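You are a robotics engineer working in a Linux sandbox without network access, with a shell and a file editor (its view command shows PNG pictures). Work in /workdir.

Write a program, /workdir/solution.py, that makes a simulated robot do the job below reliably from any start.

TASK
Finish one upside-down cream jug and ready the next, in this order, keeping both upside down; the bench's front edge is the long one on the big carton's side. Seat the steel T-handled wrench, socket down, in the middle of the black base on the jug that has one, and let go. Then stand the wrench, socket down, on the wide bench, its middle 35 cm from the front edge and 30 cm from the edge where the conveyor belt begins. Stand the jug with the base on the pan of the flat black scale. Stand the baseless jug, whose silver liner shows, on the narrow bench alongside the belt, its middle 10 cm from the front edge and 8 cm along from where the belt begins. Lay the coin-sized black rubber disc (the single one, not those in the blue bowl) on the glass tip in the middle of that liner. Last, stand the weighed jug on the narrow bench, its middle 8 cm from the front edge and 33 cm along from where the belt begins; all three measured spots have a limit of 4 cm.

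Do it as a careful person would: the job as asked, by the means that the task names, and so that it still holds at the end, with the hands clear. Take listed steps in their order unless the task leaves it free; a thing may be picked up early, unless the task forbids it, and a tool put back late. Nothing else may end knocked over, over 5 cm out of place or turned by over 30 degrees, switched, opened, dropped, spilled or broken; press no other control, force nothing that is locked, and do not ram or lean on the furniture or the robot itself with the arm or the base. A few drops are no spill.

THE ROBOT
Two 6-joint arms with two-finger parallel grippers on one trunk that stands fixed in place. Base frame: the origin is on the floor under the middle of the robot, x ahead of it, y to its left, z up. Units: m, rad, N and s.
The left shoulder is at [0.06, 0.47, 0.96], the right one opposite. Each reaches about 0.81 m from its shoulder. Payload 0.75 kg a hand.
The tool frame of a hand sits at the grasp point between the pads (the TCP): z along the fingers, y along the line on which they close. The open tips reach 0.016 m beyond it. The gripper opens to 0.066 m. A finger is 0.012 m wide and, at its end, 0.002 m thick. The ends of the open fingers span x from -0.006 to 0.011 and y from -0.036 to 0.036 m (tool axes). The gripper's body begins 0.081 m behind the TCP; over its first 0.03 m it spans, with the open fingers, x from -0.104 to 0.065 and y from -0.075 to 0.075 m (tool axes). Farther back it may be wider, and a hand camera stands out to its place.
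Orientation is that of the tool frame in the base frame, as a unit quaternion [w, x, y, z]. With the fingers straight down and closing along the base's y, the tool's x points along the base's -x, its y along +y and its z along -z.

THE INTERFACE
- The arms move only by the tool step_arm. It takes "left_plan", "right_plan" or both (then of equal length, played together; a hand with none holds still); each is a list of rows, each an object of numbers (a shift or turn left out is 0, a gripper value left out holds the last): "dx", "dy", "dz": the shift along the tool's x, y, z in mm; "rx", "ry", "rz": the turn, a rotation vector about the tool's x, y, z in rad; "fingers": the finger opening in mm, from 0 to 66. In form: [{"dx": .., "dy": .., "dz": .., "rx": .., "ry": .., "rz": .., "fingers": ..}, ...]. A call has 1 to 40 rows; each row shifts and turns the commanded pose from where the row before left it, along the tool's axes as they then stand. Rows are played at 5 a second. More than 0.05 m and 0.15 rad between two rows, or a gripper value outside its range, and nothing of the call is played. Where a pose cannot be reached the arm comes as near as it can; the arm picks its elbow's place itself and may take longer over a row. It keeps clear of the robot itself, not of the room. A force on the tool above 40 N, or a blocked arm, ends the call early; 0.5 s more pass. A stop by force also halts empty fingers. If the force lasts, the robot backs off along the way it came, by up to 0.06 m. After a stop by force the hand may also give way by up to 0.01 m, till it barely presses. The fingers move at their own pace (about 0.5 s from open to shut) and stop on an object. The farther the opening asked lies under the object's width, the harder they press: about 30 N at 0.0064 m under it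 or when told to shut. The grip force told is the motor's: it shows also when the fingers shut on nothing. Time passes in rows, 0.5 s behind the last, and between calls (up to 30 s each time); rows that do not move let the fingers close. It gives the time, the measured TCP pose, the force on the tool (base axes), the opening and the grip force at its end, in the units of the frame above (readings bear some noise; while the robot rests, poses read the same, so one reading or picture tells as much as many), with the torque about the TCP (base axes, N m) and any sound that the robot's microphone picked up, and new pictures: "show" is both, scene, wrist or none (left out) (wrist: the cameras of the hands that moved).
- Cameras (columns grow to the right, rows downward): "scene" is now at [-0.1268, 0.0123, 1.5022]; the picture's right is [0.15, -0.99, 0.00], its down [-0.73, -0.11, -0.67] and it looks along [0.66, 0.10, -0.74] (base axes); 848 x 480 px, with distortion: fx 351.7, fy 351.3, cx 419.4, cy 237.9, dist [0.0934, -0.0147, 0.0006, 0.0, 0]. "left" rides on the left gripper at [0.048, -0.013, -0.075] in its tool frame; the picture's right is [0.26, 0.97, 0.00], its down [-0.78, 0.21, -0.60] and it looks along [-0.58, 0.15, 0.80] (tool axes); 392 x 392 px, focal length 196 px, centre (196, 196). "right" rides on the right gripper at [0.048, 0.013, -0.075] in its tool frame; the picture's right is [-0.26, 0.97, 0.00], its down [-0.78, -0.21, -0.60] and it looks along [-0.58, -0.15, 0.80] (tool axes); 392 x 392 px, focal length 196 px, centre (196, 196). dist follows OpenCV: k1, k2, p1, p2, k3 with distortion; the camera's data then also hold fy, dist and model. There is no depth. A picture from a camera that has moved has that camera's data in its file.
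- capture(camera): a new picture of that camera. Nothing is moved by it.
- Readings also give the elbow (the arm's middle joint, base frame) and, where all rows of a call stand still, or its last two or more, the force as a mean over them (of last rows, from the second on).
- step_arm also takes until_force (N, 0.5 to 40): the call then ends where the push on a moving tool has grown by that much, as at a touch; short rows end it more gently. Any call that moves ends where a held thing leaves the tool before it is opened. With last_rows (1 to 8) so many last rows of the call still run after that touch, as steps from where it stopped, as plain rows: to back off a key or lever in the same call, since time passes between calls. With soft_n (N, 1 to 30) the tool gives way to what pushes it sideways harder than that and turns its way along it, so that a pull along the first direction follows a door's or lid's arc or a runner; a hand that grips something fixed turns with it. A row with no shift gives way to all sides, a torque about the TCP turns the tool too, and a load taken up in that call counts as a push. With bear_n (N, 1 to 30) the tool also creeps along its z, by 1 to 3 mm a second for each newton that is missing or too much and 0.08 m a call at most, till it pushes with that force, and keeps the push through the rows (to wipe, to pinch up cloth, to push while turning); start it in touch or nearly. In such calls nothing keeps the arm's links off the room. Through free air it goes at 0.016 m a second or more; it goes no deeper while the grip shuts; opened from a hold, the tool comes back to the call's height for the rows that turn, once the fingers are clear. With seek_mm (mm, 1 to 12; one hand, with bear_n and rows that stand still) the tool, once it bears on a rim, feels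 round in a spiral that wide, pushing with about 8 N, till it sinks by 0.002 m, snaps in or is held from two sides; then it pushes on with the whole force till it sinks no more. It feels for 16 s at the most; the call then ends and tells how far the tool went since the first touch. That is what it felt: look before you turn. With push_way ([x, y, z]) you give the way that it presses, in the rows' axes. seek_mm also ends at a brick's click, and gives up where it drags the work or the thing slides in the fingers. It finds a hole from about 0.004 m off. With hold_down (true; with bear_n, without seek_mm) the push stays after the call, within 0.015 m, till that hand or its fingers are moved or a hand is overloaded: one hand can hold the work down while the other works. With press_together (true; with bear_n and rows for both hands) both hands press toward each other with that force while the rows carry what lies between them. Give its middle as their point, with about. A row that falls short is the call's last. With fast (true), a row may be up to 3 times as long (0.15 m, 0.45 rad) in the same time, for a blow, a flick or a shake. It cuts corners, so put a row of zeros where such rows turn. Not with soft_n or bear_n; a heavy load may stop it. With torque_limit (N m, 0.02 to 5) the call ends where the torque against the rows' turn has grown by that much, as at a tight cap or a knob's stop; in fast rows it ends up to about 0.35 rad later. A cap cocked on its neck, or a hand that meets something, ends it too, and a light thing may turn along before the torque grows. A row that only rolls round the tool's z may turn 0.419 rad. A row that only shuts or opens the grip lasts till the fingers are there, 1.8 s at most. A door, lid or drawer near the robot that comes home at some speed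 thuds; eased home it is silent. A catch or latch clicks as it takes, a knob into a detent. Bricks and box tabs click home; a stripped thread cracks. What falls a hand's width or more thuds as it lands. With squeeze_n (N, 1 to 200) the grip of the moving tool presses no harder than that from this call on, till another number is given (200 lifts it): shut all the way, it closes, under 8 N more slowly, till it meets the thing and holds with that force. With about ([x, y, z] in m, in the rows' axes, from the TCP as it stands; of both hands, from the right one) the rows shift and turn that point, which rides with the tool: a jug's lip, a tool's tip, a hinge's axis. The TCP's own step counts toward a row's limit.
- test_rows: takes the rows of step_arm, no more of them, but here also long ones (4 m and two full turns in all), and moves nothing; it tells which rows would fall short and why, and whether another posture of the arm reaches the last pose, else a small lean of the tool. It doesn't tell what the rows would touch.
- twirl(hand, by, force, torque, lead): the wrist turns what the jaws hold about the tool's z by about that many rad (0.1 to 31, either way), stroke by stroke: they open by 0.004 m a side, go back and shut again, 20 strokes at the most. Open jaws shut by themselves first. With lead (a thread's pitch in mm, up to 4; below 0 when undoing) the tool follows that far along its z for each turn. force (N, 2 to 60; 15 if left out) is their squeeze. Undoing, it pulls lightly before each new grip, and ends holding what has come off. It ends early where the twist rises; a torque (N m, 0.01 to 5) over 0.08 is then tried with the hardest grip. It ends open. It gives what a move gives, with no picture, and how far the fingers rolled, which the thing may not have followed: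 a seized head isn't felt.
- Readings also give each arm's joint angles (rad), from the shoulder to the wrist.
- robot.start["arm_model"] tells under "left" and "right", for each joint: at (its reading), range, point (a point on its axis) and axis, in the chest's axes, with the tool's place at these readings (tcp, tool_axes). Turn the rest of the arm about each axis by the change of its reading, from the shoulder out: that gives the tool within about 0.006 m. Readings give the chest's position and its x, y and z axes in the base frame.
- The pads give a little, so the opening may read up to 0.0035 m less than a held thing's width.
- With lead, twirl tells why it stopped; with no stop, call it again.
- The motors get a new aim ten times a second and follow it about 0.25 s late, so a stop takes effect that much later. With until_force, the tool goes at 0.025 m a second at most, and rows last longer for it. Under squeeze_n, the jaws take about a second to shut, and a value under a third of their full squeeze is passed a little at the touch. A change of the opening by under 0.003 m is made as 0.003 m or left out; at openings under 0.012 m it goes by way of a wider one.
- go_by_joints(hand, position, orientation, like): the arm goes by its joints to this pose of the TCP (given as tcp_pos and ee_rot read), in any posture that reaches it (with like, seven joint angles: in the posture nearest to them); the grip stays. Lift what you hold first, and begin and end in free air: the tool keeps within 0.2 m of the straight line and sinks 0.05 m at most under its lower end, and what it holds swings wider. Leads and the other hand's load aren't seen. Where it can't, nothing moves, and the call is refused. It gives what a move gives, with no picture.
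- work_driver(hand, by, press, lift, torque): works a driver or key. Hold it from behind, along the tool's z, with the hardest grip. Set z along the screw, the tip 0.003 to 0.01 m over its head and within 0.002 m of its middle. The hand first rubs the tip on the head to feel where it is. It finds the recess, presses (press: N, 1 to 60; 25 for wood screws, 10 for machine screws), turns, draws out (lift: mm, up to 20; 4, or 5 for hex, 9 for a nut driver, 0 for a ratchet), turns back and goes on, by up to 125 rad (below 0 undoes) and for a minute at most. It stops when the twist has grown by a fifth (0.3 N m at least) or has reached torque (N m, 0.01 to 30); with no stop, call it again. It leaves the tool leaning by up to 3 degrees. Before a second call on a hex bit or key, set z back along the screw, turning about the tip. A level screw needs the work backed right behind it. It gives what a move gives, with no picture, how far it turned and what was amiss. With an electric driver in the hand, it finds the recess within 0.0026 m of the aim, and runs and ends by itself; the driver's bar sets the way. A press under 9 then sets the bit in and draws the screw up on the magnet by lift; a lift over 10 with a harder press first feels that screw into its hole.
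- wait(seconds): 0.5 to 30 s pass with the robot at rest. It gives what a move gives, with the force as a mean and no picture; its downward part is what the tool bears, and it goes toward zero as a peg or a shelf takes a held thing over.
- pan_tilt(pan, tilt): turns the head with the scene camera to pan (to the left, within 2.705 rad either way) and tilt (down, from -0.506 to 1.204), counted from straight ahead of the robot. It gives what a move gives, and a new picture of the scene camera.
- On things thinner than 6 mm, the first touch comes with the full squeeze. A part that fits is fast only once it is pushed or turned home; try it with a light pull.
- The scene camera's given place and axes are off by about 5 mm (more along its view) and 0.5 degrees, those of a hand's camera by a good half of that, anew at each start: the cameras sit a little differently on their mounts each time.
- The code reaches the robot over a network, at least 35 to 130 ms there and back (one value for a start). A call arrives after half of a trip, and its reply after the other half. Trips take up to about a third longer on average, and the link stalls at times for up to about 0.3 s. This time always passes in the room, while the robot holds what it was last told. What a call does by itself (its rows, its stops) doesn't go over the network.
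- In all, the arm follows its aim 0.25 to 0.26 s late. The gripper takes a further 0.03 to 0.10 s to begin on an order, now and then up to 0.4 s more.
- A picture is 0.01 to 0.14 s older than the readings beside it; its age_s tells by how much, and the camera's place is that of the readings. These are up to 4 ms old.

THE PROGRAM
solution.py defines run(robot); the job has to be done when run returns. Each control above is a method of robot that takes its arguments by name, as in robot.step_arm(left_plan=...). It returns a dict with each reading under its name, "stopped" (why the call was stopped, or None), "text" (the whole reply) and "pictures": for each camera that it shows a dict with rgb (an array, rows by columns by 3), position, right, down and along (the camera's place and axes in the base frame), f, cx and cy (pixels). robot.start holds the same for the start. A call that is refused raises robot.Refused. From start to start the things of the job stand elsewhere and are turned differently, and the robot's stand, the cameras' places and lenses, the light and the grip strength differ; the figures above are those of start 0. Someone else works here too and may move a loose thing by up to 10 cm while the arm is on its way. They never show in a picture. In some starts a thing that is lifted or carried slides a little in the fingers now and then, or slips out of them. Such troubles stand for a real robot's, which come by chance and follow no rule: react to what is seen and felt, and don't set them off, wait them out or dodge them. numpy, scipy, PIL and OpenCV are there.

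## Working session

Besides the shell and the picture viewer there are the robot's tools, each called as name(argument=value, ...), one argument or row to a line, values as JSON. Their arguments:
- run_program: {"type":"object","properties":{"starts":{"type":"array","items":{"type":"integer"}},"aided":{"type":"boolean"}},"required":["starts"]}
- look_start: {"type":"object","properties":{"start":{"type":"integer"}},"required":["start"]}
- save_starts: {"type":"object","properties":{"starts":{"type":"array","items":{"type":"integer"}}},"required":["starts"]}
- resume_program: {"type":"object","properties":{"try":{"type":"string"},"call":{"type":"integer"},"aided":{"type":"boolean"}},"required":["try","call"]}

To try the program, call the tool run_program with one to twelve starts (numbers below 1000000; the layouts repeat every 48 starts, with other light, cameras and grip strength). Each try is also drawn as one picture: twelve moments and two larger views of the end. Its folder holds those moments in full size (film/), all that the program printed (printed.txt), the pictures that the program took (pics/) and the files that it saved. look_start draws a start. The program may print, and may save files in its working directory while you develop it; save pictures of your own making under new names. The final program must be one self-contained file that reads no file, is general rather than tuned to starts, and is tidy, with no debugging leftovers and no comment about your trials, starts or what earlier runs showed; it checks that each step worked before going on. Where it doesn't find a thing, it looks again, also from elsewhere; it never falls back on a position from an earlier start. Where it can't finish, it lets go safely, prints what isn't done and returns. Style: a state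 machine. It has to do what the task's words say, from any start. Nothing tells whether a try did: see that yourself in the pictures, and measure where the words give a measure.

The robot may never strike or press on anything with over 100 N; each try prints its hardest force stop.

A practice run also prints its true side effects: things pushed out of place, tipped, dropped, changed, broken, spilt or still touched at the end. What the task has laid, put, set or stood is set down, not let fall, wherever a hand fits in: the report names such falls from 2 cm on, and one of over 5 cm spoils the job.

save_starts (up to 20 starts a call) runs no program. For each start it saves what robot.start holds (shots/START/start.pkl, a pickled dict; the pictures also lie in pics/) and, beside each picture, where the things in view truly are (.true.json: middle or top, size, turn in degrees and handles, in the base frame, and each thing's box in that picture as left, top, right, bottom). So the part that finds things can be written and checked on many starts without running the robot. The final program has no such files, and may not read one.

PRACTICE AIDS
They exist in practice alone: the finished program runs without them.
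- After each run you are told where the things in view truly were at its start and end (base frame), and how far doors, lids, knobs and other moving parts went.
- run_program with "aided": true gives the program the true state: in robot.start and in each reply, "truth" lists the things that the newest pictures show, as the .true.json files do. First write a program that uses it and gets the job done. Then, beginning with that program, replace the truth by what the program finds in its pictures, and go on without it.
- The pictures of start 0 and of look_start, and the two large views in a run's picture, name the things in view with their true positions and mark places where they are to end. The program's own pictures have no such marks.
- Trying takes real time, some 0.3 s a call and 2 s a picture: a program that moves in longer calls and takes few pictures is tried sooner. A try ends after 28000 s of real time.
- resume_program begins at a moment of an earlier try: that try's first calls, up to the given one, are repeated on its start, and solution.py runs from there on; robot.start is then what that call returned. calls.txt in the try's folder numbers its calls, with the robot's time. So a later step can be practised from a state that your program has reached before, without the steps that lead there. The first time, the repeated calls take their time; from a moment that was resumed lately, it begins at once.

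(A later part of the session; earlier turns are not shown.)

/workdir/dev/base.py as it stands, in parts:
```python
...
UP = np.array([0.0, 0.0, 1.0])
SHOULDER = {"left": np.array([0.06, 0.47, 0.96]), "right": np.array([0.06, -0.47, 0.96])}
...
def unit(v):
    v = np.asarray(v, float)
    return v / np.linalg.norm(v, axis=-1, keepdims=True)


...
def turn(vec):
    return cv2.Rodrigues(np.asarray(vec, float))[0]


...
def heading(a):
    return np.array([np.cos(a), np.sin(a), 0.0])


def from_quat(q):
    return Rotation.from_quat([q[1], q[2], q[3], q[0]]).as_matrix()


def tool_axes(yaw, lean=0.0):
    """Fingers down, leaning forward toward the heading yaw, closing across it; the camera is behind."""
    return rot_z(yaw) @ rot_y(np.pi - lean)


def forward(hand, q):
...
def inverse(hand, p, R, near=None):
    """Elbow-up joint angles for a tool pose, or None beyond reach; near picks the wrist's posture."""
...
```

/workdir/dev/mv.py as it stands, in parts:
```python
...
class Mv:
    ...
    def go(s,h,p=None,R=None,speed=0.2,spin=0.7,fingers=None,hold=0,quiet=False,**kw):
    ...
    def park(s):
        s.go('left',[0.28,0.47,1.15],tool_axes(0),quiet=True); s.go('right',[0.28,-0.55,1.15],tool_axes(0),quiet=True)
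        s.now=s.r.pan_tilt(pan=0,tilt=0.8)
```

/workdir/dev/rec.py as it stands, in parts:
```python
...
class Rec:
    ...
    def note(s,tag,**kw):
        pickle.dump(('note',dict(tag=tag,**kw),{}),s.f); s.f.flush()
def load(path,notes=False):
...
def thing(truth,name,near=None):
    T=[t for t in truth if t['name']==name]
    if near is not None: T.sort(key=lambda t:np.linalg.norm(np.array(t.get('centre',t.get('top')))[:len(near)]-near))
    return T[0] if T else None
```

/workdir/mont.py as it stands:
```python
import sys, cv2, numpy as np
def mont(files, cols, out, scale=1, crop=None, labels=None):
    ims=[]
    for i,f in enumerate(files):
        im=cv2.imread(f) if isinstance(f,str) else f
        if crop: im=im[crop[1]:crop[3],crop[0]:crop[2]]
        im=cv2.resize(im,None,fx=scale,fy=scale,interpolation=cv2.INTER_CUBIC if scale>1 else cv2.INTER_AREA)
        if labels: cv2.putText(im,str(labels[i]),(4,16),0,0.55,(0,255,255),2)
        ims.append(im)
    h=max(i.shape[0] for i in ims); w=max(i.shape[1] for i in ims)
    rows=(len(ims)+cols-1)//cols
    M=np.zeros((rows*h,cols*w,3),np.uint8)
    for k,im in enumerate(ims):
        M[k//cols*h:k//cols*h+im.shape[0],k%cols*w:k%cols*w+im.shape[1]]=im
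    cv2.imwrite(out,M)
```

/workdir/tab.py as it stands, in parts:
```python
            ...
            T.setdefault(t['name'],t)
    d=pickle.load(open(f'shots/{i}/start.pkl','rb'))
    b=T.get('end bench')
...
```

```bash
cd /workdir; cat > dev/vis.py <<'E'
from base import *


class View:
    """A picture with its camera; the camera's pose may be corrected by a fit."""

    def __init__(self, picture):
        self.rgb = np.ascontiguousarray(picture["rgb"][..., :3])
        self.p = np.array(picture["position"], float)
        u, _, vt = np.linalg.svd(np.array([picture["right"], picture["down"], picture["along"]], float).T)
        self.R = u @ vt
        self.f = np.array([picture["f"], picture.get("fy", picture["f"])], float)
        self.c = np.array([picture["cx"], picture["cy"]], float) - 0.5
        self.dist = np.array(picture.get("dist", np.zeros(5)), float)
        self.size = np.array(self.rgb.shape[1::-1])
        self.free = np.ones(self.rgb.shape[:2], np.uint8)
        self.log = np.log(cv2.GaussianBlur(self.rgb.astype(np.float32), (0, 0), 0.7) + 12)

    def project(self, points, pose=None):
        p, R = pose or (self.p, self.R)
        q = (np.asarray(points, float) - p) @ R
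        z = np.maximum(q[..., 2], 1e-3)
        x, y = q[..., 0] / z, q[..., 1] / z
        k1, k2, p1, p2, k3 = self.dist
        r2 = np.minimum(x * x + y * y, 3.0)
        g = 1 + r2 * (k1 + r2 * (k2 + r2 * k3))
        x, y = x * g + 2 * p1 * x * y + p2 * (r2 + 2 * x * x), y * g + p1 * (r2 + 2 * y * y) + 2 * p2 * x * y
        return np.stack([x, y], -1) * self.f + self.c

    def rays(self, uv):
        K = np.array([[self.f[0], 0, self.c[0]], [0, self.f[1], self.c[1]], [0, 0, 1]])
        uv = np.asarray(uv, float)
        xy = cv2.undistortPoints(uv.reshape(-1, 1, 2), K, self.dist).reshape(uv.shape)
        return np.concatenate([xy, np.ones_like(xy[..., :1])], -1) @ self.R.T

    def on_plane(self, uv, z):
        d = self.rays(uv)
        return self.p + d * ((z - self.p[2]) / np.minimum(d[..., 2:], -1e-6))

    def sample(self, image, uv, border=0):
        flat = np.clip(uv, -1e4, 1e4).astype(np.float32).reshape(-1, 2)
        count = len(flat)
        flat = np.pad(flat, ((0, -count % 512), (0, 0))).reshape(-1, 512, 2)
        out = cv2.remap(image, flat, None, cv2.INTER_LINEAR, borderMode=cv2.BORDER_CONSTANT, borderValue=border)
        return out.reshape((-1,) + image.shape[2:])[:count].reshape(uv.shape[:-1] + image.shape[2:])

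    def sees(self, uv):
        inside = np.all((uv > 2) & (uv < self.size - 3), -1)
        return inside & (self.sample(self.free, uv) > 0)


def find_edges(view, image, uv, normal, sign, reach):
    """Offset along each normal of the strongest step of the given sign (0: either), and its strength."""
    steps = np.arange(-reach - 1, reach + 1.01, 0.5)
    at = uv[:, None] + normal[:, None] * steps[None, :, None]
    values = view.sample(image, at)
    slope = values[:, 2:] - values[:, :-2]
    sign = np.broadcast_to(sign, len(uv))[:, None]
    slope = np.where(sign == 0, np.abs(slope), slope * sign)
    seen = view.sees(at)
    slope = slope * (seen[:, 2:] & seen[:, :-2])
    offsets = steps[1:-1]
    peak = np.zeros_like(slope)
    peak[:, 1:-1] = slope[:, 1:-1] * ((slope[:, 1:-1] >= slope[:, 2:]) & (slope[:, 1:-1] > slope[:, :-2]))
    best = np.argmax(np.sqrt(np.maximum(peak, 0)) * (1 - 0.5 * (offsets / (reach + 0.5))**2), 1).clip(1, len(offsets) - 2)
    a, b, c = (slope[np.arange(len(uv)), best + k] for k in (-1, 0, 1))
    shift = np.clip(0.5 * (a - c) / np.minimum(a - 2 * b + c, -1e-6), -1, 1)
    return offsets[best] + 0.5 * shift, np.maximum(peak[np.arange(len(uv)), best], 0)


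def fit_edges(view, image, outline, x, spread, reaches=(6, 4, 2.5, 1.5), weak=0.04, prior=None):
    """Fits parameters x so that outline(x) -> (pixels, pixels a little outside, signs) lies on edges of the image.

    Returns x, the share of visible outline points that sit on an edge, and their number."""
    x = np.array(x, float)
    prior = x.copy() if prior is None else np.array(prior, float)
    spread = np.array(spread, float)
    for reach in reaches:
        uv, outside, sign = outline(x)
        normal = unit(outside - uv + 1e-9)
        seen = view.sees(uv)
        offset, strength = find_edges(view, image, uv, normal, sign, reach)
        trust = np.clip(strength / weak - 0.5, 0, 1) * seen
        found = uv + normal * offset[:, None]
        for _ in range(3):
            uv = outline(x)[0]
            miss = ((found - uv) * normal).sum(1)
            J = np.stack([((outline(x + 1e-3 * s * e)[0] - uv) * normal).sum(1) * 1e3
                          for s, e in zip(spread, np.eye(len(x)))], 1)
            w = trust / (1 + (miss / max(0.5, reach / 4))**2) / 0.7**2
            x = x + spread * np.linalg.solve(J.T @ (J * w[:, None]) + np.eye(len(x)), J.T @ (w * miss) - (x - prior) / spread)
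    miss = ((found - outline(x)[0]) * normal).sum(1)
    on_edge = (trust > 0.5) & (np.abs(miss) < 0.9)
    fit_edges.last = dict(miss=miss, trust=trust, found=found, seen=seen)
    return x, on_edge.sum() / max(seen.sum(), 1), int(on_edge.sum())


def ring(radius, z, count, sign):
    """Outline points of a level circle round the origin: rows of point, outward direction, sign."""
    a = np.linspace(0, 2 * np.pi, count, endpoint=False)
    out = np.c_[np.cos(a), np.sin(a), np.zeros(count)]
    return np.c_[radius * out + z * UP, out, np.full(count, sign)]


def line(a, b, outward, count, sign):
    return np.c_[np.linspace(a, b, count), np.tile(outward, (count, 1)), np.full(count, sign)]
E
cat > dev/cal1.py <<'E'
import sys; sys.path.insert(0,'dev')
from vis import *; from rec import *; import viz
from mont import mont
def fmask(v,h):
    m=np.ones((392,392),np.uint8)
    for P in ([(0,235),(128,165),(143,172),(112,360),(85,392),(0,392)],[(250,134),(392,148),(392,392),(330,392),(325,320),(250,160)],[(0,380),(392,368),(392,392),(0,392)]):
        P=np.array(P)
        if h=='left': P[:,0]=392-P[:,0]
        cv2.fillPoly(m,[P],0)
    v.free=m
def model(c,fx,d):
    M=[ring(d[0],d[1],90,-1),ring(d[2],d[3],90,1),ring(d[4],d[5],50,1)]
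    M=np.vstack(M); M[:,:2]+=c[:2]
    for k in range(4):
        a=np.radians(78)+k*np.pi/2
        for s in (1,-1):
            n=heading(a+s*np.pi/2); o=np.r_[c[:2],d[7]]+n*d[6]
            M=np.vstack([M,line(o+heading(a)*0.028,o+heading(a)*0.034,n,3,-1)])
    return np.vstack([M,line([fx+d[8],c[1]-.45,.72],[fx+d[8],c[1]-.12,.72],[-1,0,0],30,-1),line([fx+d[9],c[1]-.45,d[10]],[fx+d[9],c[1]+.15,d[10]],[1,0,0],40,-1)])
d0=np.array([.0755,.962,.072,.962,.037,.974,.0015,.972,-0.002,.37,.725])
def pose(v,x): return v.p+x[:3],turn(x[3:6])@v.R
def fit(v,c,fx,d,x0=None,reaches=(8,5,3,2,1.5)):
    M=model(c,fx,d); im=v.log[...,0]
    def outl(x):
        P=pose(v,x); return v.project(M[:,:3],P),v.project(M[:,:3]+1e-4*M[:,3:6],P),M[:,6]
    if x0 is None:
        best=-1
        gx=cv2.GaussianBlur(im,(0,0),2)
        for dx in np.arange(-.024,.025,.003):
          for dy in np.arange(-.024,.025,.003):
            for dz in (-.01,0,.01):
              x=np.array([dx,dy,dz,0,0,0]); uv,o,s=[a[90:180] for a in outl(x)]; n=unit(o-uv)
              sc=((v.sample(gx,uv+2*n)-v.sample(gx,uv-2*n))*s*v.sees(uv)).sum()
              if sc>best: best,x0=sc,x
    x,sh,n=fit_edges(v,im,outl,x0,[.02]*3+[.06]*3,reaches=reaches)
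    return x,sh,n,outl
if __name__=='__main__':
    L=load('runs/005_start4'); c=np.array([.378,-.122,.96]); ims=[]
    for k in (4,5,33,65):
        v=View(L[k][2]['pictures']['right']); fmask(v,'right')
        x,sh,n,outl=fit(v,c,.30,d0); print(np.round(x[:3]*1000,1),np.round(np.degrees(x[3:]),1),sh,n)
        im=viz.up(L[k][2]['pictures']['right'],2,.7)
        for u,s in zip(outl(x)[0],fit_edges.last['seen']):
            if s: cv2.circle(im,tuple(np.int32((u+.5)*2)),1,(0,0,255),-1)
        ims.append(im)
    mont(ims[:2],2,'view/a.png')
E
PYTHONPATH=. python3 dev/cal1.py
```

```text
Traceback (most recent call last):
  File "/workdir/dev/cal1.py", line 2, in <module>
    from vis import *; from rec import *; import viz
    ^^^^^^^^^^^^^^^^^
  File "/workdir/dev/vis.py", line 1, in <module>
    from base import *
  File "/workdir/dev/base.py", line 2, in <module>
    import cv2
ModuleNotFoundError: No module named 'cv2'
```

View /workdir/view/a.png

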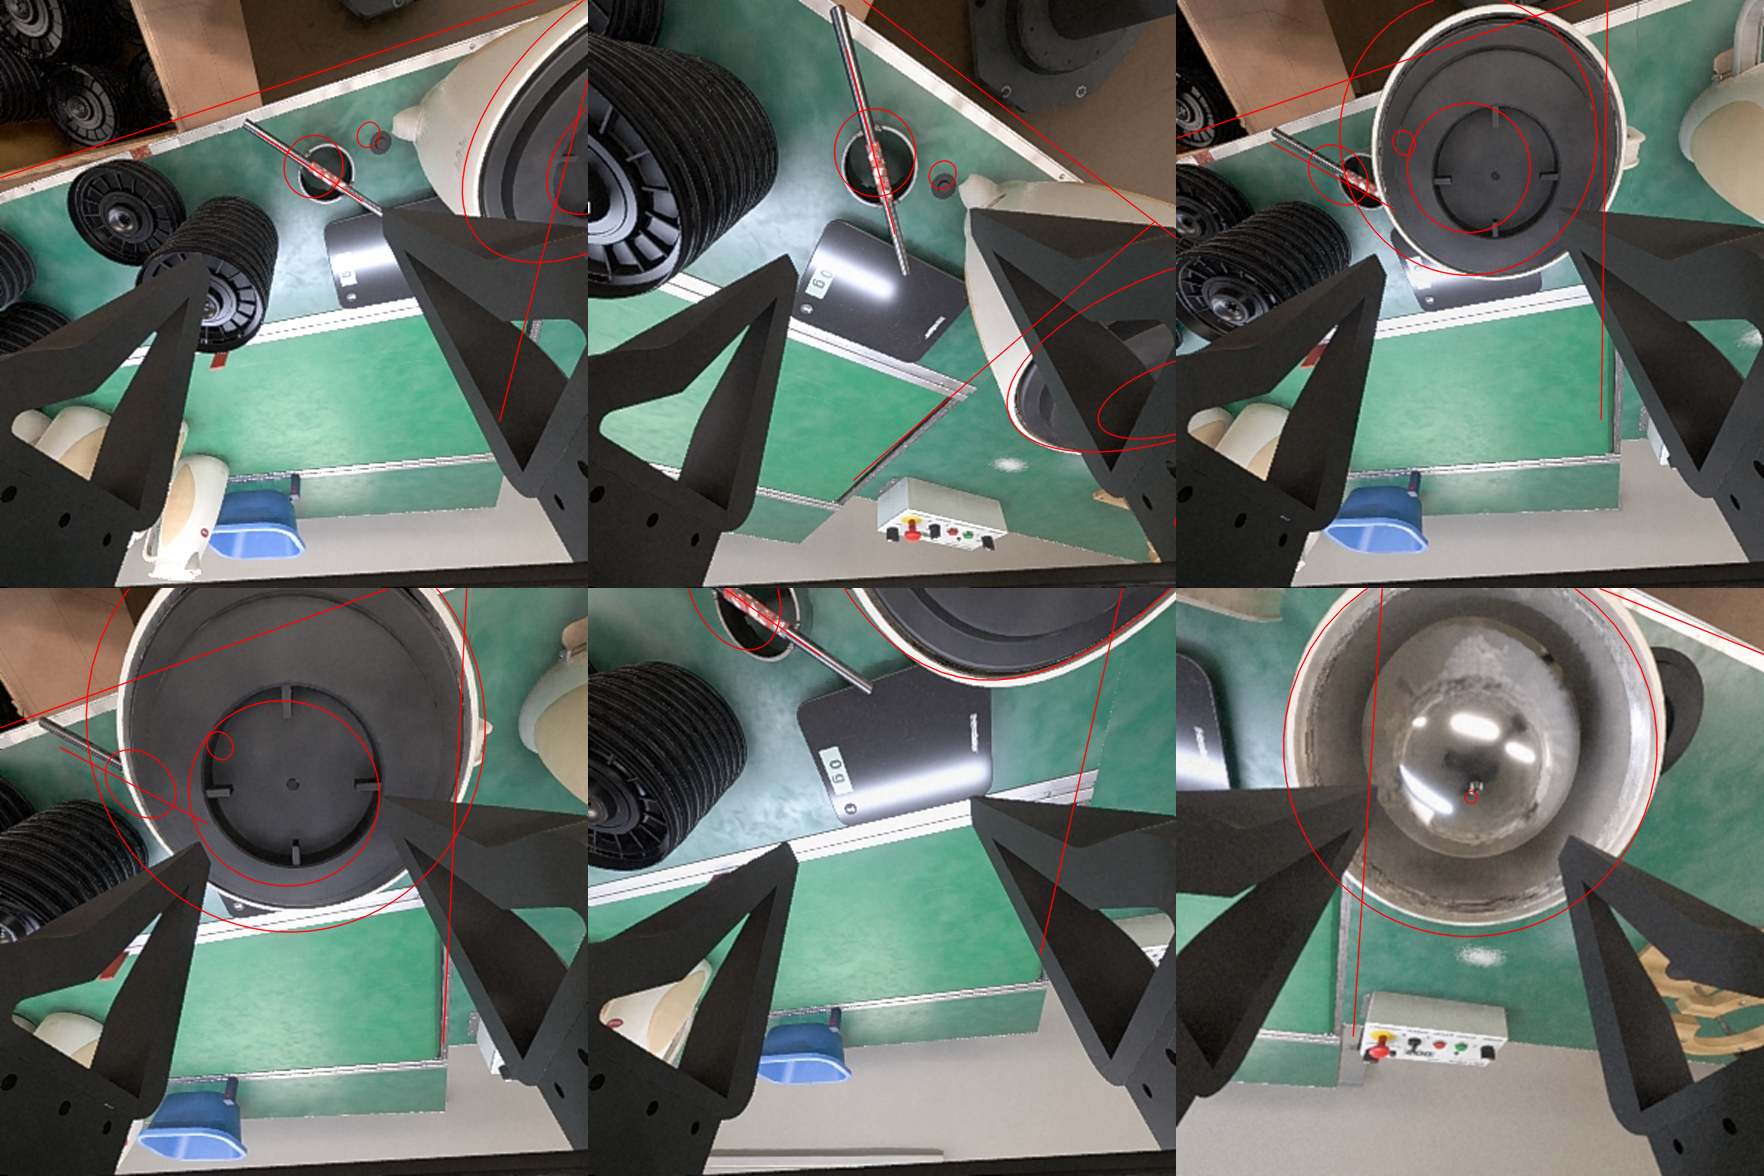

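```bash
cd /workdir; mv mont.py dev/; python3 dev/cal1.py
```

```text
[ 6.7 -2.  -2. ] [-0.9  0.9 -1.2] 0.773109243697479 184
[ 8.1 -2.6 -1.1] [-0.8  1.2 -1. ] 0.7321428571428571 164
[ 8.9 -2.1 -1.2] [-0.8  1.2 -1. ] 0.6445497630331753 136
[ 7.4 -2.  -1.4] [-0.9  0.8 -1.2] 0.7679324894514767 182
```

View /workdir/view/a.png

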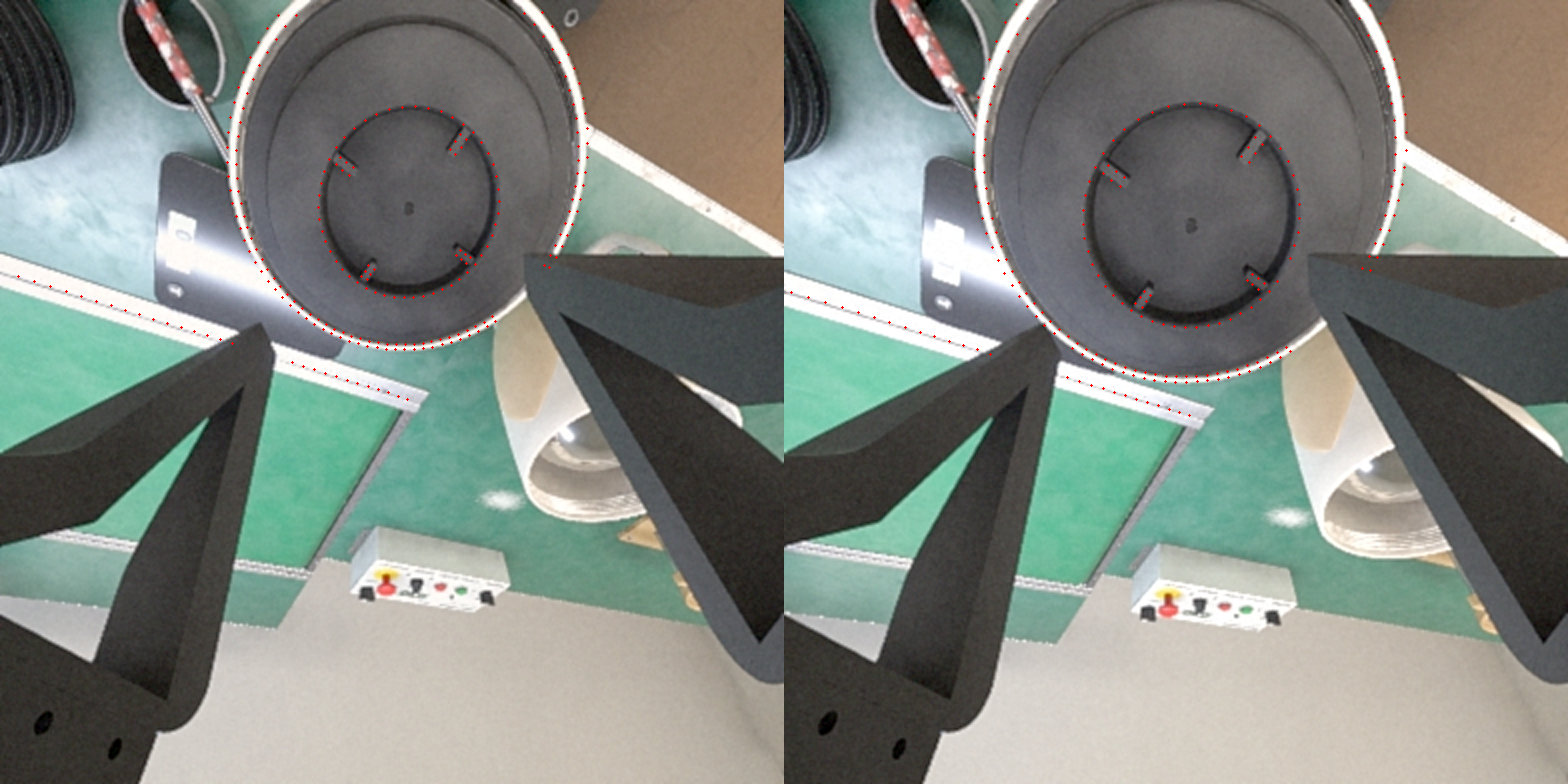

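```bash
cd /workdir; cat > dev/cal2.py <<'E'
import sys; sys.path.insert(0,'dev')
from vis import *; from rec import *; import viz, pickle
from cal1 import fmask,pose
from mont import mont
from scipy.optimize import least_squares
names='rim_o rim_i rec_r rec_z lug_w lug_z front trim rail0 rail0z rail1 rail1z wr_o wr_z wr_i rod_r far farz'.split()
d0=np.array([.0755,.072,.037,.974,.0015,.972,-0.002,0.012,.345,.72,.38,.725,.034,.78,.031,.005,.80,.725])
def model(T,d,cam):
    c=T['c']; fx=c[0]-.078
    M=np.vstack([ring(d[0],.962,90,-1),ring(d[1],.962,90,1),ring(d[2],d[3],50,1)]); M[:,:2]+=c[:2]; M=[M]
    for k in range(4):
        a=np.radians(78)+k*np.pi/2
        for s in (1,-1):
            n=heading(a+s*np.pi/2); o=np.r_[c[:2],d[5]]+n*d[4]
            M.append(line(o+heading(a)*0.028,o+heading(a)*0.034,n,3,-1))
    X=np.array([1.,0,0]); y0,y1=c[1]-.4,c[1]+.5
    L=[line([fx+d[6],y0,.72],[fx+d[6],y1,.72],-X,50,-1),line([fx+d[7],y0,.72],[fx+d[7],y1,.72],X,50,-1),
       line([fx+d[8],y0+.1,d[9]],[fx+d[8],c[1]+.16,d[9]],-X,30,-1),line([fx+d[10],y0+.1,d[11]],[fx+d[10],c[1]+.16,d[11]],X,30,-1)]
    w=np.vstack([ring(d[12],d[13],30,-1),ring(d[14],d[13],30,1)]); w[:,:2]+=T['w'][:2]; L.append(w)
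    b=np.vstack([ring(d[0],.962,50,-1)]); b[:,:2]+=T['b'][:2]; L.append(b)
    b=ring(.0145,.722,16,1); b[:,:2]+=T['d'][:2]; L.append(b)
    L=np.vstack(L)
    return np.vstack(M+[L])
def visible(T,M,cam):
    ok=np.ones(len(M),bool)
    for c,r,z in ((T['c'],.082,.962),(T['c'],.075,.85),(T['c'],.065,.78),(T['c']+[.081,-.328,0],.08,.91),(T['c']+[.081,-.328,0],.08,.82),(T['c']+[.081,-.328,0],.08,.74),(T['b'],.08,.85),(T['b'],.08,.95),(T['c']+[.172,-.08,0],.0,.74)):
        low=M[:,2]<z-0.01
        q=cam+(M[:,:3]-cam)*((z-cam[2])/(M[:,2]-cam[2]))[:,None]
        ok&=~(low&(np.hypot(*(q[:,:2]-c[:2]).T)<r))
    n=unit(M[:,:3]-cam); top=(M[:,2]>.95)&(np.hypot(*(M[:,:2]-T['b'][:2]).T)<.09)
    ok&=~(top&((n*M[:,3:6]).sum(1)<0.1))
    sc=(np.abs(M[:,1]-(T['c'][1]-.078))<.13)&(np.abs(M[:,0]-T['c'][0]-.267)<.012)
    return ok&~sc
def fit(v,T,d,x0=None,reaches=(6,4,3,2,1.5)):
    M=model(T,d,v.p); ok=visible(T,M,v.p); im=v.log[...,0]; M=M[ok]
    def outl(x):
        P=pose(v,x); return v.project(M[:,:3],P),v.project(M[:,:3]+1e-4*M[:,3:6],P),M[:,6]
    if x0 is None:
        best=-1; gx=cv2.GaussianBlur(im,(0,0),2)
        for dx in np.arange(-.024,.025,.004):
          for dy in np.arange(-.024,.025,.004):
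            for dz in (-.01,0,.01):
              x=np.array([dx,dy,dz,0,0,0]); uv,o,s=[a[90:180] for a in outl(x)]; n=unit(o-uv)
              sc=((v.sample(gx,uv+2*n)-v.sample(gx,uv-2*n))*s*v.sees(uv)).sum()
              if sc>best: best,x0=sc,x
    x,sh,n=fit_edges(v,im,outl,x0,[.02]*3+[.06]*3,reaches=reaches,prior=np.zeros(6))
    return x,sh,ok,outl
def truthT(tr):
    c=np.array(thing(tr,'jug base',np.array([.4,-.12,.96]))['centre'])
    return dict(c=c,w=c+[.01,-.166,0],d=c+[.002,-.088,0],b=np.array(thing(tr,'glass tip of the liner')['top']))
if __name__=='__main__':
    V=[]
    for run in ('005_start4','005_start7'):
        L=load('runs/'+run); T=truthT(L[0][2]['truth'])
        for k in (4,12,20,36,44,57,61,65,69,73,77):
            v=View(L[k][2]['pictures']['right']); fmask(v,'right'); V.append([v,T,None])
    L=pickle.load(open('runs/004_start0/log.pkl','rb')); T=truthT(L[0][1]['truth'])
    for k in (6,9,10,12,13):
        v=View(L[k][1]['pictures']['right']); fmask(v,'right'); V.append([v,T,None])
    d=d0.copy()
    for it in range(4):
        obs=[]
        for e in V:
            x,sh,ok,outl=fit(e[0],e[1],d,e[2],reaches=(8,6,4,4) if it<2 else (3,2,2)); e[2]=x
            uv,o,s=outl(x); l=fit_edges.last
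            obs.append((ok,l['found'],unit(o-uv),l['trust']))
        def res(z):
            dd=z[:len(d0)]/1000; out=[(dd-d0)/0.02]
            for i,(e,(ok,f,n,t)) in enumerate(zip(V,obs)):
                x=z[len(d0)+6*i:][:6]/1000
                out.append(((e[0].project(model(e[1],dd,None)[ok,:3],pose(e[0],x))-f)*n).sum(1)*t); out.append(x/np.array([.02]*3+[.06]*3))
            return np.concatenate(out)
        z=np.concatenate([d]+[e[2] for e in V])*1000
        import scipy.sparse as sp
        S=sp.lil_matrix((len(res(z)),len(z))); S[:,:len(d0)]=1; r=len(d0)
        for i,o in enumerate(obs): S[r:r+len(o[3])+6,len(d0)+6*i:len(d0)+6*i+6]=1; r+=len(o[3])+6
        s=least_squares(res,z,loss='cauchy',f_scale=0.5 if it>1 else 1.5,jac_sparsity=S,max_nfev=25,diff_step=None,x_scale='jac')
        d=s.x[:len(d0)]/1000
        for i,e in enumerate(V): e[2]=s.x[len(d0)+6*i:][:6]/1000
        print({n:round(float(a),4) for n,a in zip(names,d)},np.median(np.abs(s.fun[s.fun!=0])))
    np.save('dev/dims.npy',d)
    for e in V: print(np.round(e[2][:3]*1000,1),np.round(np.degrees(e[2][3:]),1))
    ims=[]
    for e in (V[0],V[23]):
        x,sh,ok,outl=fit(e[0],e[1],d,e[2],reaches=(2,)); im=viz.up(dict(rgb=e[0].rgb),2,.7)
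        for u,s in zip(outl(x)[0],fit_edges.last['seen']):
            if s: cv2.circle(im,tuple(np.int32((u+.5)*2)),1,(0,0,255),-1)
        ims.append(im)
    mont(ims,2,'view/a.png')
E
time python3 dev/cal2.py
```

```text
{'rim_o': 0.0755, 'rim_i': 0.0722, 'rec_r': 0.0361, 'rec_z': 0.9733, 'lug_w': 0.0018, 'lug_z': 0.9734, 'front': -0.0014, 'trim': 0.013, 'rail0': 0.3429, 'rail0z': 0.713, 'rail1': 0.3803, 'rail1z': 0.7251, 'wr_o': 0.0353, 'wr_z': 0.7775, 'wr_i': 0.0309, 'rod_r': 0.005, 'far': 0.8, 'farz': 0.725} 0.2976397456949956
{'rim_o': 0.0755, 'rim_i': 0.0721, 'rec_r': 0.036, 'rec_z': 0.9737, 'lug_w': 0.0018, 'lug_z': 0.9737, 'front': -0.0006, 'trim': 0.0137, 'rail0': 0.3447, 'rail0z': 0.7125, 'rail1': 0.38, 'rail1z': 0.7251, 'wr_o': 0.0354, 'wr_z': 0.777, 'wr_i': 0.0309, 'rod_r': 0.005, 'far': 0.8, 'farz': 0.725} 0.2827609967023187
{'rim_o': 0.0755, 'rim_i': 0.0721, 'rec_r': 0.036, 'rec_z': 0.9736, 'lug_w': 0.0018, 'lug_z': 0.9737, 'front': -0.0004, 'trim': 0.0139, 'rail0': 0.3455, 'rail0z': 0.7115, 'rail1': 0.3798, 'rail1z': 0.7256, 'wr_o': 0.0354, 'wr_z': 0.777, 'wr_i': 0.0309, 'rod_r': 0.005, 'far': 0.8, 'farz': 0.725} 0.26448122060492874
{'rim_o': 0.0755, 'rim_i': 0.0721, 'rec_r': 0.0361, 'rec_z': 0.9735, 'lug_w': 0.0018, 'lug_z': 0.9736, 'front': -0.0002, 'trim': 0.0141, 'rail0': 0.3468, 'rail0z': 0.7099, 'rail1': 0.3795, 'rail1z': 0.7263, 'wr_o': 0.0354, 'wr_z': 0.7772, 'wr_i': 0.0309, 'rod_r': 0.005, 'far': 0.8, 'farz': 0.725} 0.2648956118890633
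[12.2 -0.8 -0.3] [-1.2  2.5 -1.3]
[13.2 -2.1  1. ] [-1.1  2.6 -1.4]
[11.7 -0.2  0.6] [-1.1  2.6 -1.4]
[13.1 -0.5  0.8] [-1.1  2.6 -1.5]
[12.4 -0.8 -0.2] [-1.2  2.5 -1.3]
[12.4 -1.3  0.7] [-1.   2.6 -1.7]
[12.  -0.5  0.6] [-1.3  2.5 -1.2]
[12.1 -1.5  0.2] [-1.   2.3 -1.3]
[12.5 -0.4  0.9] [-1.3  2.9 -1.5]
[12.7 -1.6  0.4] [-1.1  2.6 -1.4]
[11.8 -0.1  0.5] [-1.1  2.6 -1.6]
[ 5.1  3.3 -8.6] [-1.9 -0.1 -0.8]
[ 5.4  1.9 -7.6] [-1.6 -0.2 -0.6]
[ 4.3  3.8 -7.8] [-1.9 -0.1 -0.6]
[ 5.1  3.1 -7.4] [-1.8 -0.1 -0.6]
[ 4.9  3.2 -8.3] [-1.9 -0.1 -0.8]
[ 5.6  2.7 -7.4] [-1.6 -0.1 -0.7]
[ 4.1  3.6 -7.9] [-2.1 -0.  -0.6]
[ 4.   2.3 -8.1] [-1.7 -0.4 -0.7]
[ 5.6  3.5 -7.2] [-2.   0.1 -0.6]
[ 5.1  2.7 -7.9] [-1.8 -0.1 -0.5]
[ 4.6  3.6 -7.4] [-1.8 -0.1 -0.8]
[3.8 6.1 5.8] [-2.9  2.6 -0.4]
[ 5.  -4.4 -4.1] [-3.3  3.1 -0.5]
[ 4.8 -0.8 11.1] [-1.4  1.1 -0.2]
[-0.   9.2 -8.2] [-3.9  1.6 -2. ]
[-23.5 -11.6  -9.5] [-0.2 -2.3 -1.3]
real	0m51.463s
user	1m1.262s
sys	0m0.272s
```

```bash
cd /workdir; cat > dev/hyst.py <<'E'
import sys; sys.path.insert(0,'dev')
from base import *; from rec import *
L=load(sys.argv[1]); h=sys.argv[2]
r=L[0][2]; p=np.array(r[h+'_tcp_pos']); R=from_quat(r[h+'_ee_rot']); qc0=inverse(h,p,R); qm0=qc0
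np.set_printoptions(linewidth=200,suppress=True)
for k,(n,a,r) in enumerate(L):
    if h+'_plan' not in a or n!='step_arm': continue
    for row in a[h+'_plan']:
        p=p+R@np.array([row.get(c,0) for c in ('dx','dy','dz')])/1000; R=R@turn([row.get(c,0) for c in ('rx','ry','rz')])
    qc=inverse(h,p,R,qc0); qm=np.delete(r[h+'_joint angles'],2)
    f=lambda v:' '.join(f'{x*1000:5.0f}' for x in v)
    if int(sys.argv[3])<=k<=int(sys.argv[4]): print(k,'dcmd',f(qc-qc0),' | meas-cmd',f(qm-qc))
    qc0=qc; qm0=qm
E
python3 dev/hyst.py runs/005_start4 right 2 70 | awk 'NR<3 || NR%1==0' | cut -c1-100
```

```text
2 dcmd -1211  -413   349     1    54 -1209  | meas-cmd   -18    -8    13    14    -1   -12
4 dcmd  1185   708  -578   -14  -229   483  | meas-cmd    -7    -2   -10     2     8     3
5 dcmd     0   -14   122     0  -108     1  | meas-cmd    -3    17   -27     2    15     0
8 dcmd     9     2    -3    -1     1     9  | meas-cmd    -5    15   -20     2    12    -5
9 dcmd     9     2    -4    -1     1     9  | meas-cmd    -6    13   -16     3     7    -3
10 dcmd     9     2    -4    -1     1     9  | meas-cmd    -5    10   -12     4     6    -1
11 dcmd     9     3    -4    -1     1     9  | meas-cmd    -4     7    -8     3     4    -3
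12 dcmd     9     3    -4    -1     2     9  | meas-cmd    -4     7    -4     4     3    -3
13 dcmd    -9    -3     4     1    -2    -9  | meas-cmd     2     7    -8     3     4     4
14 dcmd    -9    -3     4     1    -1    -9  | meas-cmd     4    10   -12     2     6     6
15 dcmd    -9    -2     4     1    -1    -9  | meas-cmd    -1    13   -10     1     5     4
16 dcmd    -9    -2     4     1    -1    -9  | meas-cmd     1    15   -13     0     7     3
17 dcmd    -9    -2     3     1    -1    -9  | meas-cmd    -2    17   -15    -0     8     2
18 dcmd    -9    -2     3     1    -1    -9  | meas-cmd    -0    19   -17     1     9     4
19 dcmd    -9    -2     3     1    -1    -9  | meas-cmd     0    19   -12    -0     8     4
20 dcmd    -9    -2     3     1    -1    -9  | meas-cmd     0    21   -11     1     8     2
21 dcmd     9     2    -3    -1     1     9  | meas-cmd    -6    19    -8     2     7    -5
22 dcmd     9     2    -3    -1     1     9  | meas-cmd    -5    17    -6     3     6    -3
23 dcmd     9     2    -3    -1     1     9  | meas-cmd    -7    15    -2     4     5    -5
24 dcmd    -1    16   -24     0     8    -1  | meas-cmd    -6    -1     3     3     2    -4
25 dcmd    -1    16   -24     0     8    -1  | meas-cmd    -5    -7     3     3     3    -2
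26 dcmd    -1    16   -25     0     9    -1  | meas-cmd    -4    -6     0     3     4    -1
27 dcmd    -1    16   -26     0     9    -1  | meas-cmd    -3    -7     5     3     2     0
28 dcmd    -1    17   -26     0    10    -1  | meas-cmd    -1    -8     3     3     3     1
29 dcmd     1   -17    26    -0   -10     1  | meas-cmd    -3    11   -11     3     7     0
30 dcmd     1   -16    26    -0    -9     1  | meas-cmd    -4    27   -16     3     9    -1
31 dcmd     1   -16    25    -0    -9     1  | meas-cmd    -5    38   -16     3    10    -2
32 dcmd     1   -16    24    -0    -8     1  | meas-cmd    -4    39   -18     3    11    -2
33 dcmd     1   -16    24    -0    -8     1  | meas-cmd    -3    38   -18     4    12    -2
34 dcmd     1   -15    23    -0    -8     1  | meas-cmd    -3    37   -21     4    14    -1
35 dcmd     1   -15    23    -0    -7     1  | meas-cmd    -5    36   -15     4    11    -3
36 dcmd     1   -15    22    -0    -7     1  | meas-cmd    -4    35   -15     4    11    -2
37 dcmd    -1    15   -22     0     7    -1  | meas-cmd    -3    17    -5     4     6    -1
38 dcmd    -1    15   -23     0     7    -1  | meas-cmd    -1     1    -7     4     7     1
39 dcmd    -1    15   -23     0     8    -1  | meas-cmd    -0    -4     1     4     1     2
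40 dcmd     0     1   -15     0    14    -0  | meas-cmd    -0    -5     2     4     1     2
41 dcmd     0     1   -15     0    14    -0  | meas-cmd    -0    -2    -0     4     1     2
42 dcmd     0     2   -16     0    14    -0  | meas-cmd    -0    -4     2     4     1     3
43 dcmd     0     2   -16    -0    14    -0  | meas-cmd    -0    -5     2     4     2     3
44 dcmd     0     2   -17    -0    15    -0  | meas-cmd    -0    -7     1     4     2     3
45 dcmd     0    -2    17     0   -15     0  | meas-cmd    -0    -3   -15     4    12     3
46 dcmd     0    -2    16     0   -14     0  | meas-cmd    -0    -1   -11     4    10     3
47 dcmd     0    -2    16    -0   -14     0  | meas-cmd    -0     1   -16     4    12     2
48 dcmd     0    -1    15    -0   -14     0  | meas-cmd    -2     2   -10     4    10     2
49 dcmd     0    -1    15    -0   -14     0  | meas-cmd    -2     5    -8     4     6     2
50 dcmd     0    -1    15    -0   -14     0  | meas-cmd    -2     6   -10     4     8     2
51 dcmd     0    -1    14    -0   -14     0  | meas-cmd    -2     7    -9     4     5     2
52 dcmd     0    -0    14    -0   -14     0  | meas-cmd    -2     7    -7     4     5     1
53 dcmd     0     0   -14     0    14    -0  | meas-cmd    -2     7     5     4     0     2
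54 dcmd     0     1   -14     0    14    -0  | meas-cmd    -2     6     5     4    -1     2
55 dcmd     0     1   -15     0    14    -0  | meas-cmd    -2     5     8     4    -1     2
56 dcmd    23     6    -8   -54    11    24  | meas-cmd    -7    -1     7     7    -3   -10
57 dcmd    23     7    -8   -54    12    23  | meas-cmd    -4    -5    -0     6     4    -4
58 dcmd   -23    -7     8    54   -12   -23  | meas-cmd     3     2    -8    -4     6     8
59 dcmd   -23    -6     8    54   -11   -24  | meas-cmd     4     8   -13    -5     6     0
60 dcmd   -23    -5     8    54   -10   -25  | meas-cmd     4    12   -15    -8     8     6
61 dcmd   -23    -4     9    55    -8   -26  | meas-cmd     2    16   -10    -4     5     2
62 dcmd    23     4    -9   -55     8    26  | meas-cmd    -5    12    -1     6     0    -5
63 dcmd    23     5    -8   -54    10    25  | meas-cmd    -7     7     5     7    -2    -5
64 dcmd    -3    41   -66     7    76    -3  | meas-cmd    -2   -13    11     1    -7     0
65 dcmd    -3    44   -69     7    77    -2  | meas-cmd     1   -12    11    -1    -6     3
66 dcmd     3   -44    69    -7   -77     2  | meas-cmd    -2    34   -11     4    11     0
67 dcmd     3   -41    66    -7   -76     3  | meas-cmd    -5    29    -6     2     6    -3
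68 dcmd     3   -40    63    -8   -76     4  | meas-cmd    -3    34   -14     0    13    -2
69 dcmd     3   -38    61    -8   -75     5  | meas-cmd    -5    32    -9     5     9    -5
70 dcmd    -3    38   -61     8    75    -5  | meas-cmd    -1    -7     5     0    -1    -0
```

```bash
cd /workdir; cat > dev/rect.py <<'E'
import sys; sys.path.insert(0,'dev')
from vis import *; from rec import *; import pickle, json
from mont import mont
acc=[]
S=4
r,z=np.meshgrid(np.arange(-100,140,1/S)/1000,np.arange(260,-10,-1/S)/1000)
for i in range(30):
    d=pickle.load(open(f'shots/{i}/start.pkl','rb')); v=View(d['pictures']['scene'])
    tr=json.load(open(f'shots/{i}/pics/000_scene.true.json'))['things']
    c=np.array(thing(tr,'jug base',np.array([.4,-.12,.96]))['centre']); c[2]=.72
    M=np.vstack([ring(.0721,.242,60,1)]); M[:,:3]+=c
    def outl(x):
        P=(v.p,turn([0,x[0],x[1]])@v.R); return v.project(M[:,:3],P),v.project(M[:,:3]+1e-4*M[:,3:6],P),M[:,6]
    x,sh,n=fit_edges(v,v.log[...,0],outl,[0,0],[.02,.02]); v.R=turn([0,x[0],x[1]])@v.R
    if sh<.6: continue
    P=c+r[...,None]*heading(np.radians(78))+z[...,None]*UP
    acc.append(v.sample(v.rgb,v.project(P)))
print(len(acc))
im=np.median(acc,0).astype(np.uint8)[...,::-1].copy()
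for k in range(-100,140,20):
    cv2.line(im,((k+100)*S,0),((k+100)*S,2000),(0,0,255),1); cv2.putText(im,str(k),((k+100)*S+2,12),0,.45,(0,255,255),1)
for k in range(0,260,20):
    cv2.line(im,(0,(260-k)*S),(2000,(260-k)*S),(0,0,255),1); cv2.putText(im,str(k),(2,(260-k)*S-2),0,.45,(0,255,255),1)
cv2.imwrite('view/a.png',im)
E
python3 dev/rect.py
```

```text
28
```

View /workdir/view/a.png

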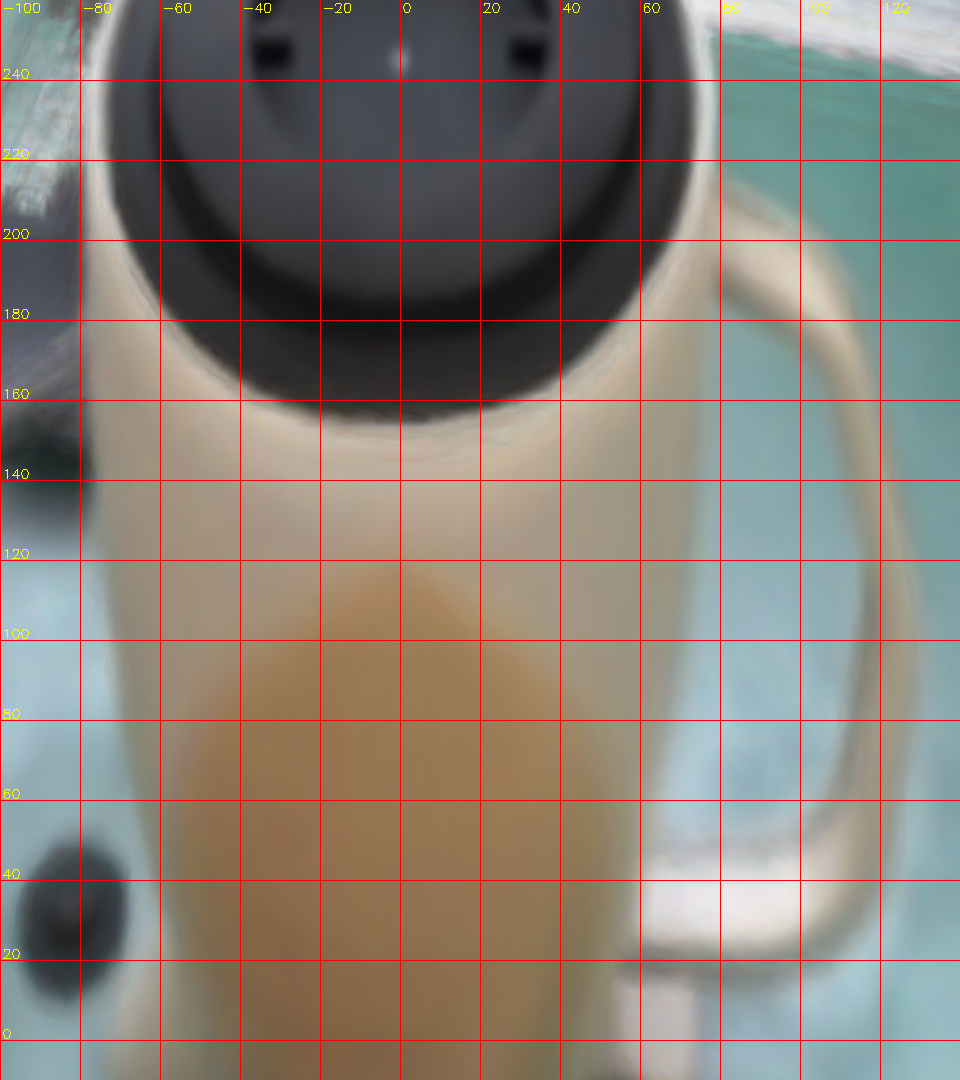

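```bash
cd /workdir; cat > solution.py <<'E'
import sys; sys.path.insert(0,'/workdir/dev')
from mv import *
def run(robot):
    sys.stdout=open('out.txt','w',buffering=1)
    m=Mv(robot); m.park()
    for h,s in (('right',-1),('left',1)):
        for (x,y,z,lean) in [(.28,.47,1.12,0),(.36,.3,1.08,0),(.45,.25,1.06,.1),(.5,.15,1.08,.4),(.6,.2,1.1,.9),(.45,.3,1.1,1.0),(.3,.3,1.02,0.0)]:
            p=np.array([x,s*y,z]); az=np.arctan2(*(p-SHOULDER[h])[1::-1]); R=tool_axes(az,lean)
            m.go(h,p,R); q=inverse(h,p,R,m.q(h))
            d=np.array([.05,.08,-.06,.05,-.05,.05])*np.array([1,1,1,1,1,1])
            for sg in (-1,0,-1,0):
                for mask in (np.ones(6),):
                    pp,RR,_,_=forward(h,q+sg*d*1.2); m.go(h,pp,RR,speed=.04,spin=.15); m.r.note('fr',h=h,qc=q+sg*d*1.2,dir=np.sign(d)*(1 if sg==0 else -1),qm=m.q(h))
        m.go(h,[.5,s*.35,1.12],tool_axes(0,0.9))
        for w in (66,50,35,20,8,0,66):
            m.go(h,fingers=w,hold=5,show='wrist')
        m.go(h,[.28,s*.5,1.15],tool_axes(0))
E
```

```text
(no output)
```

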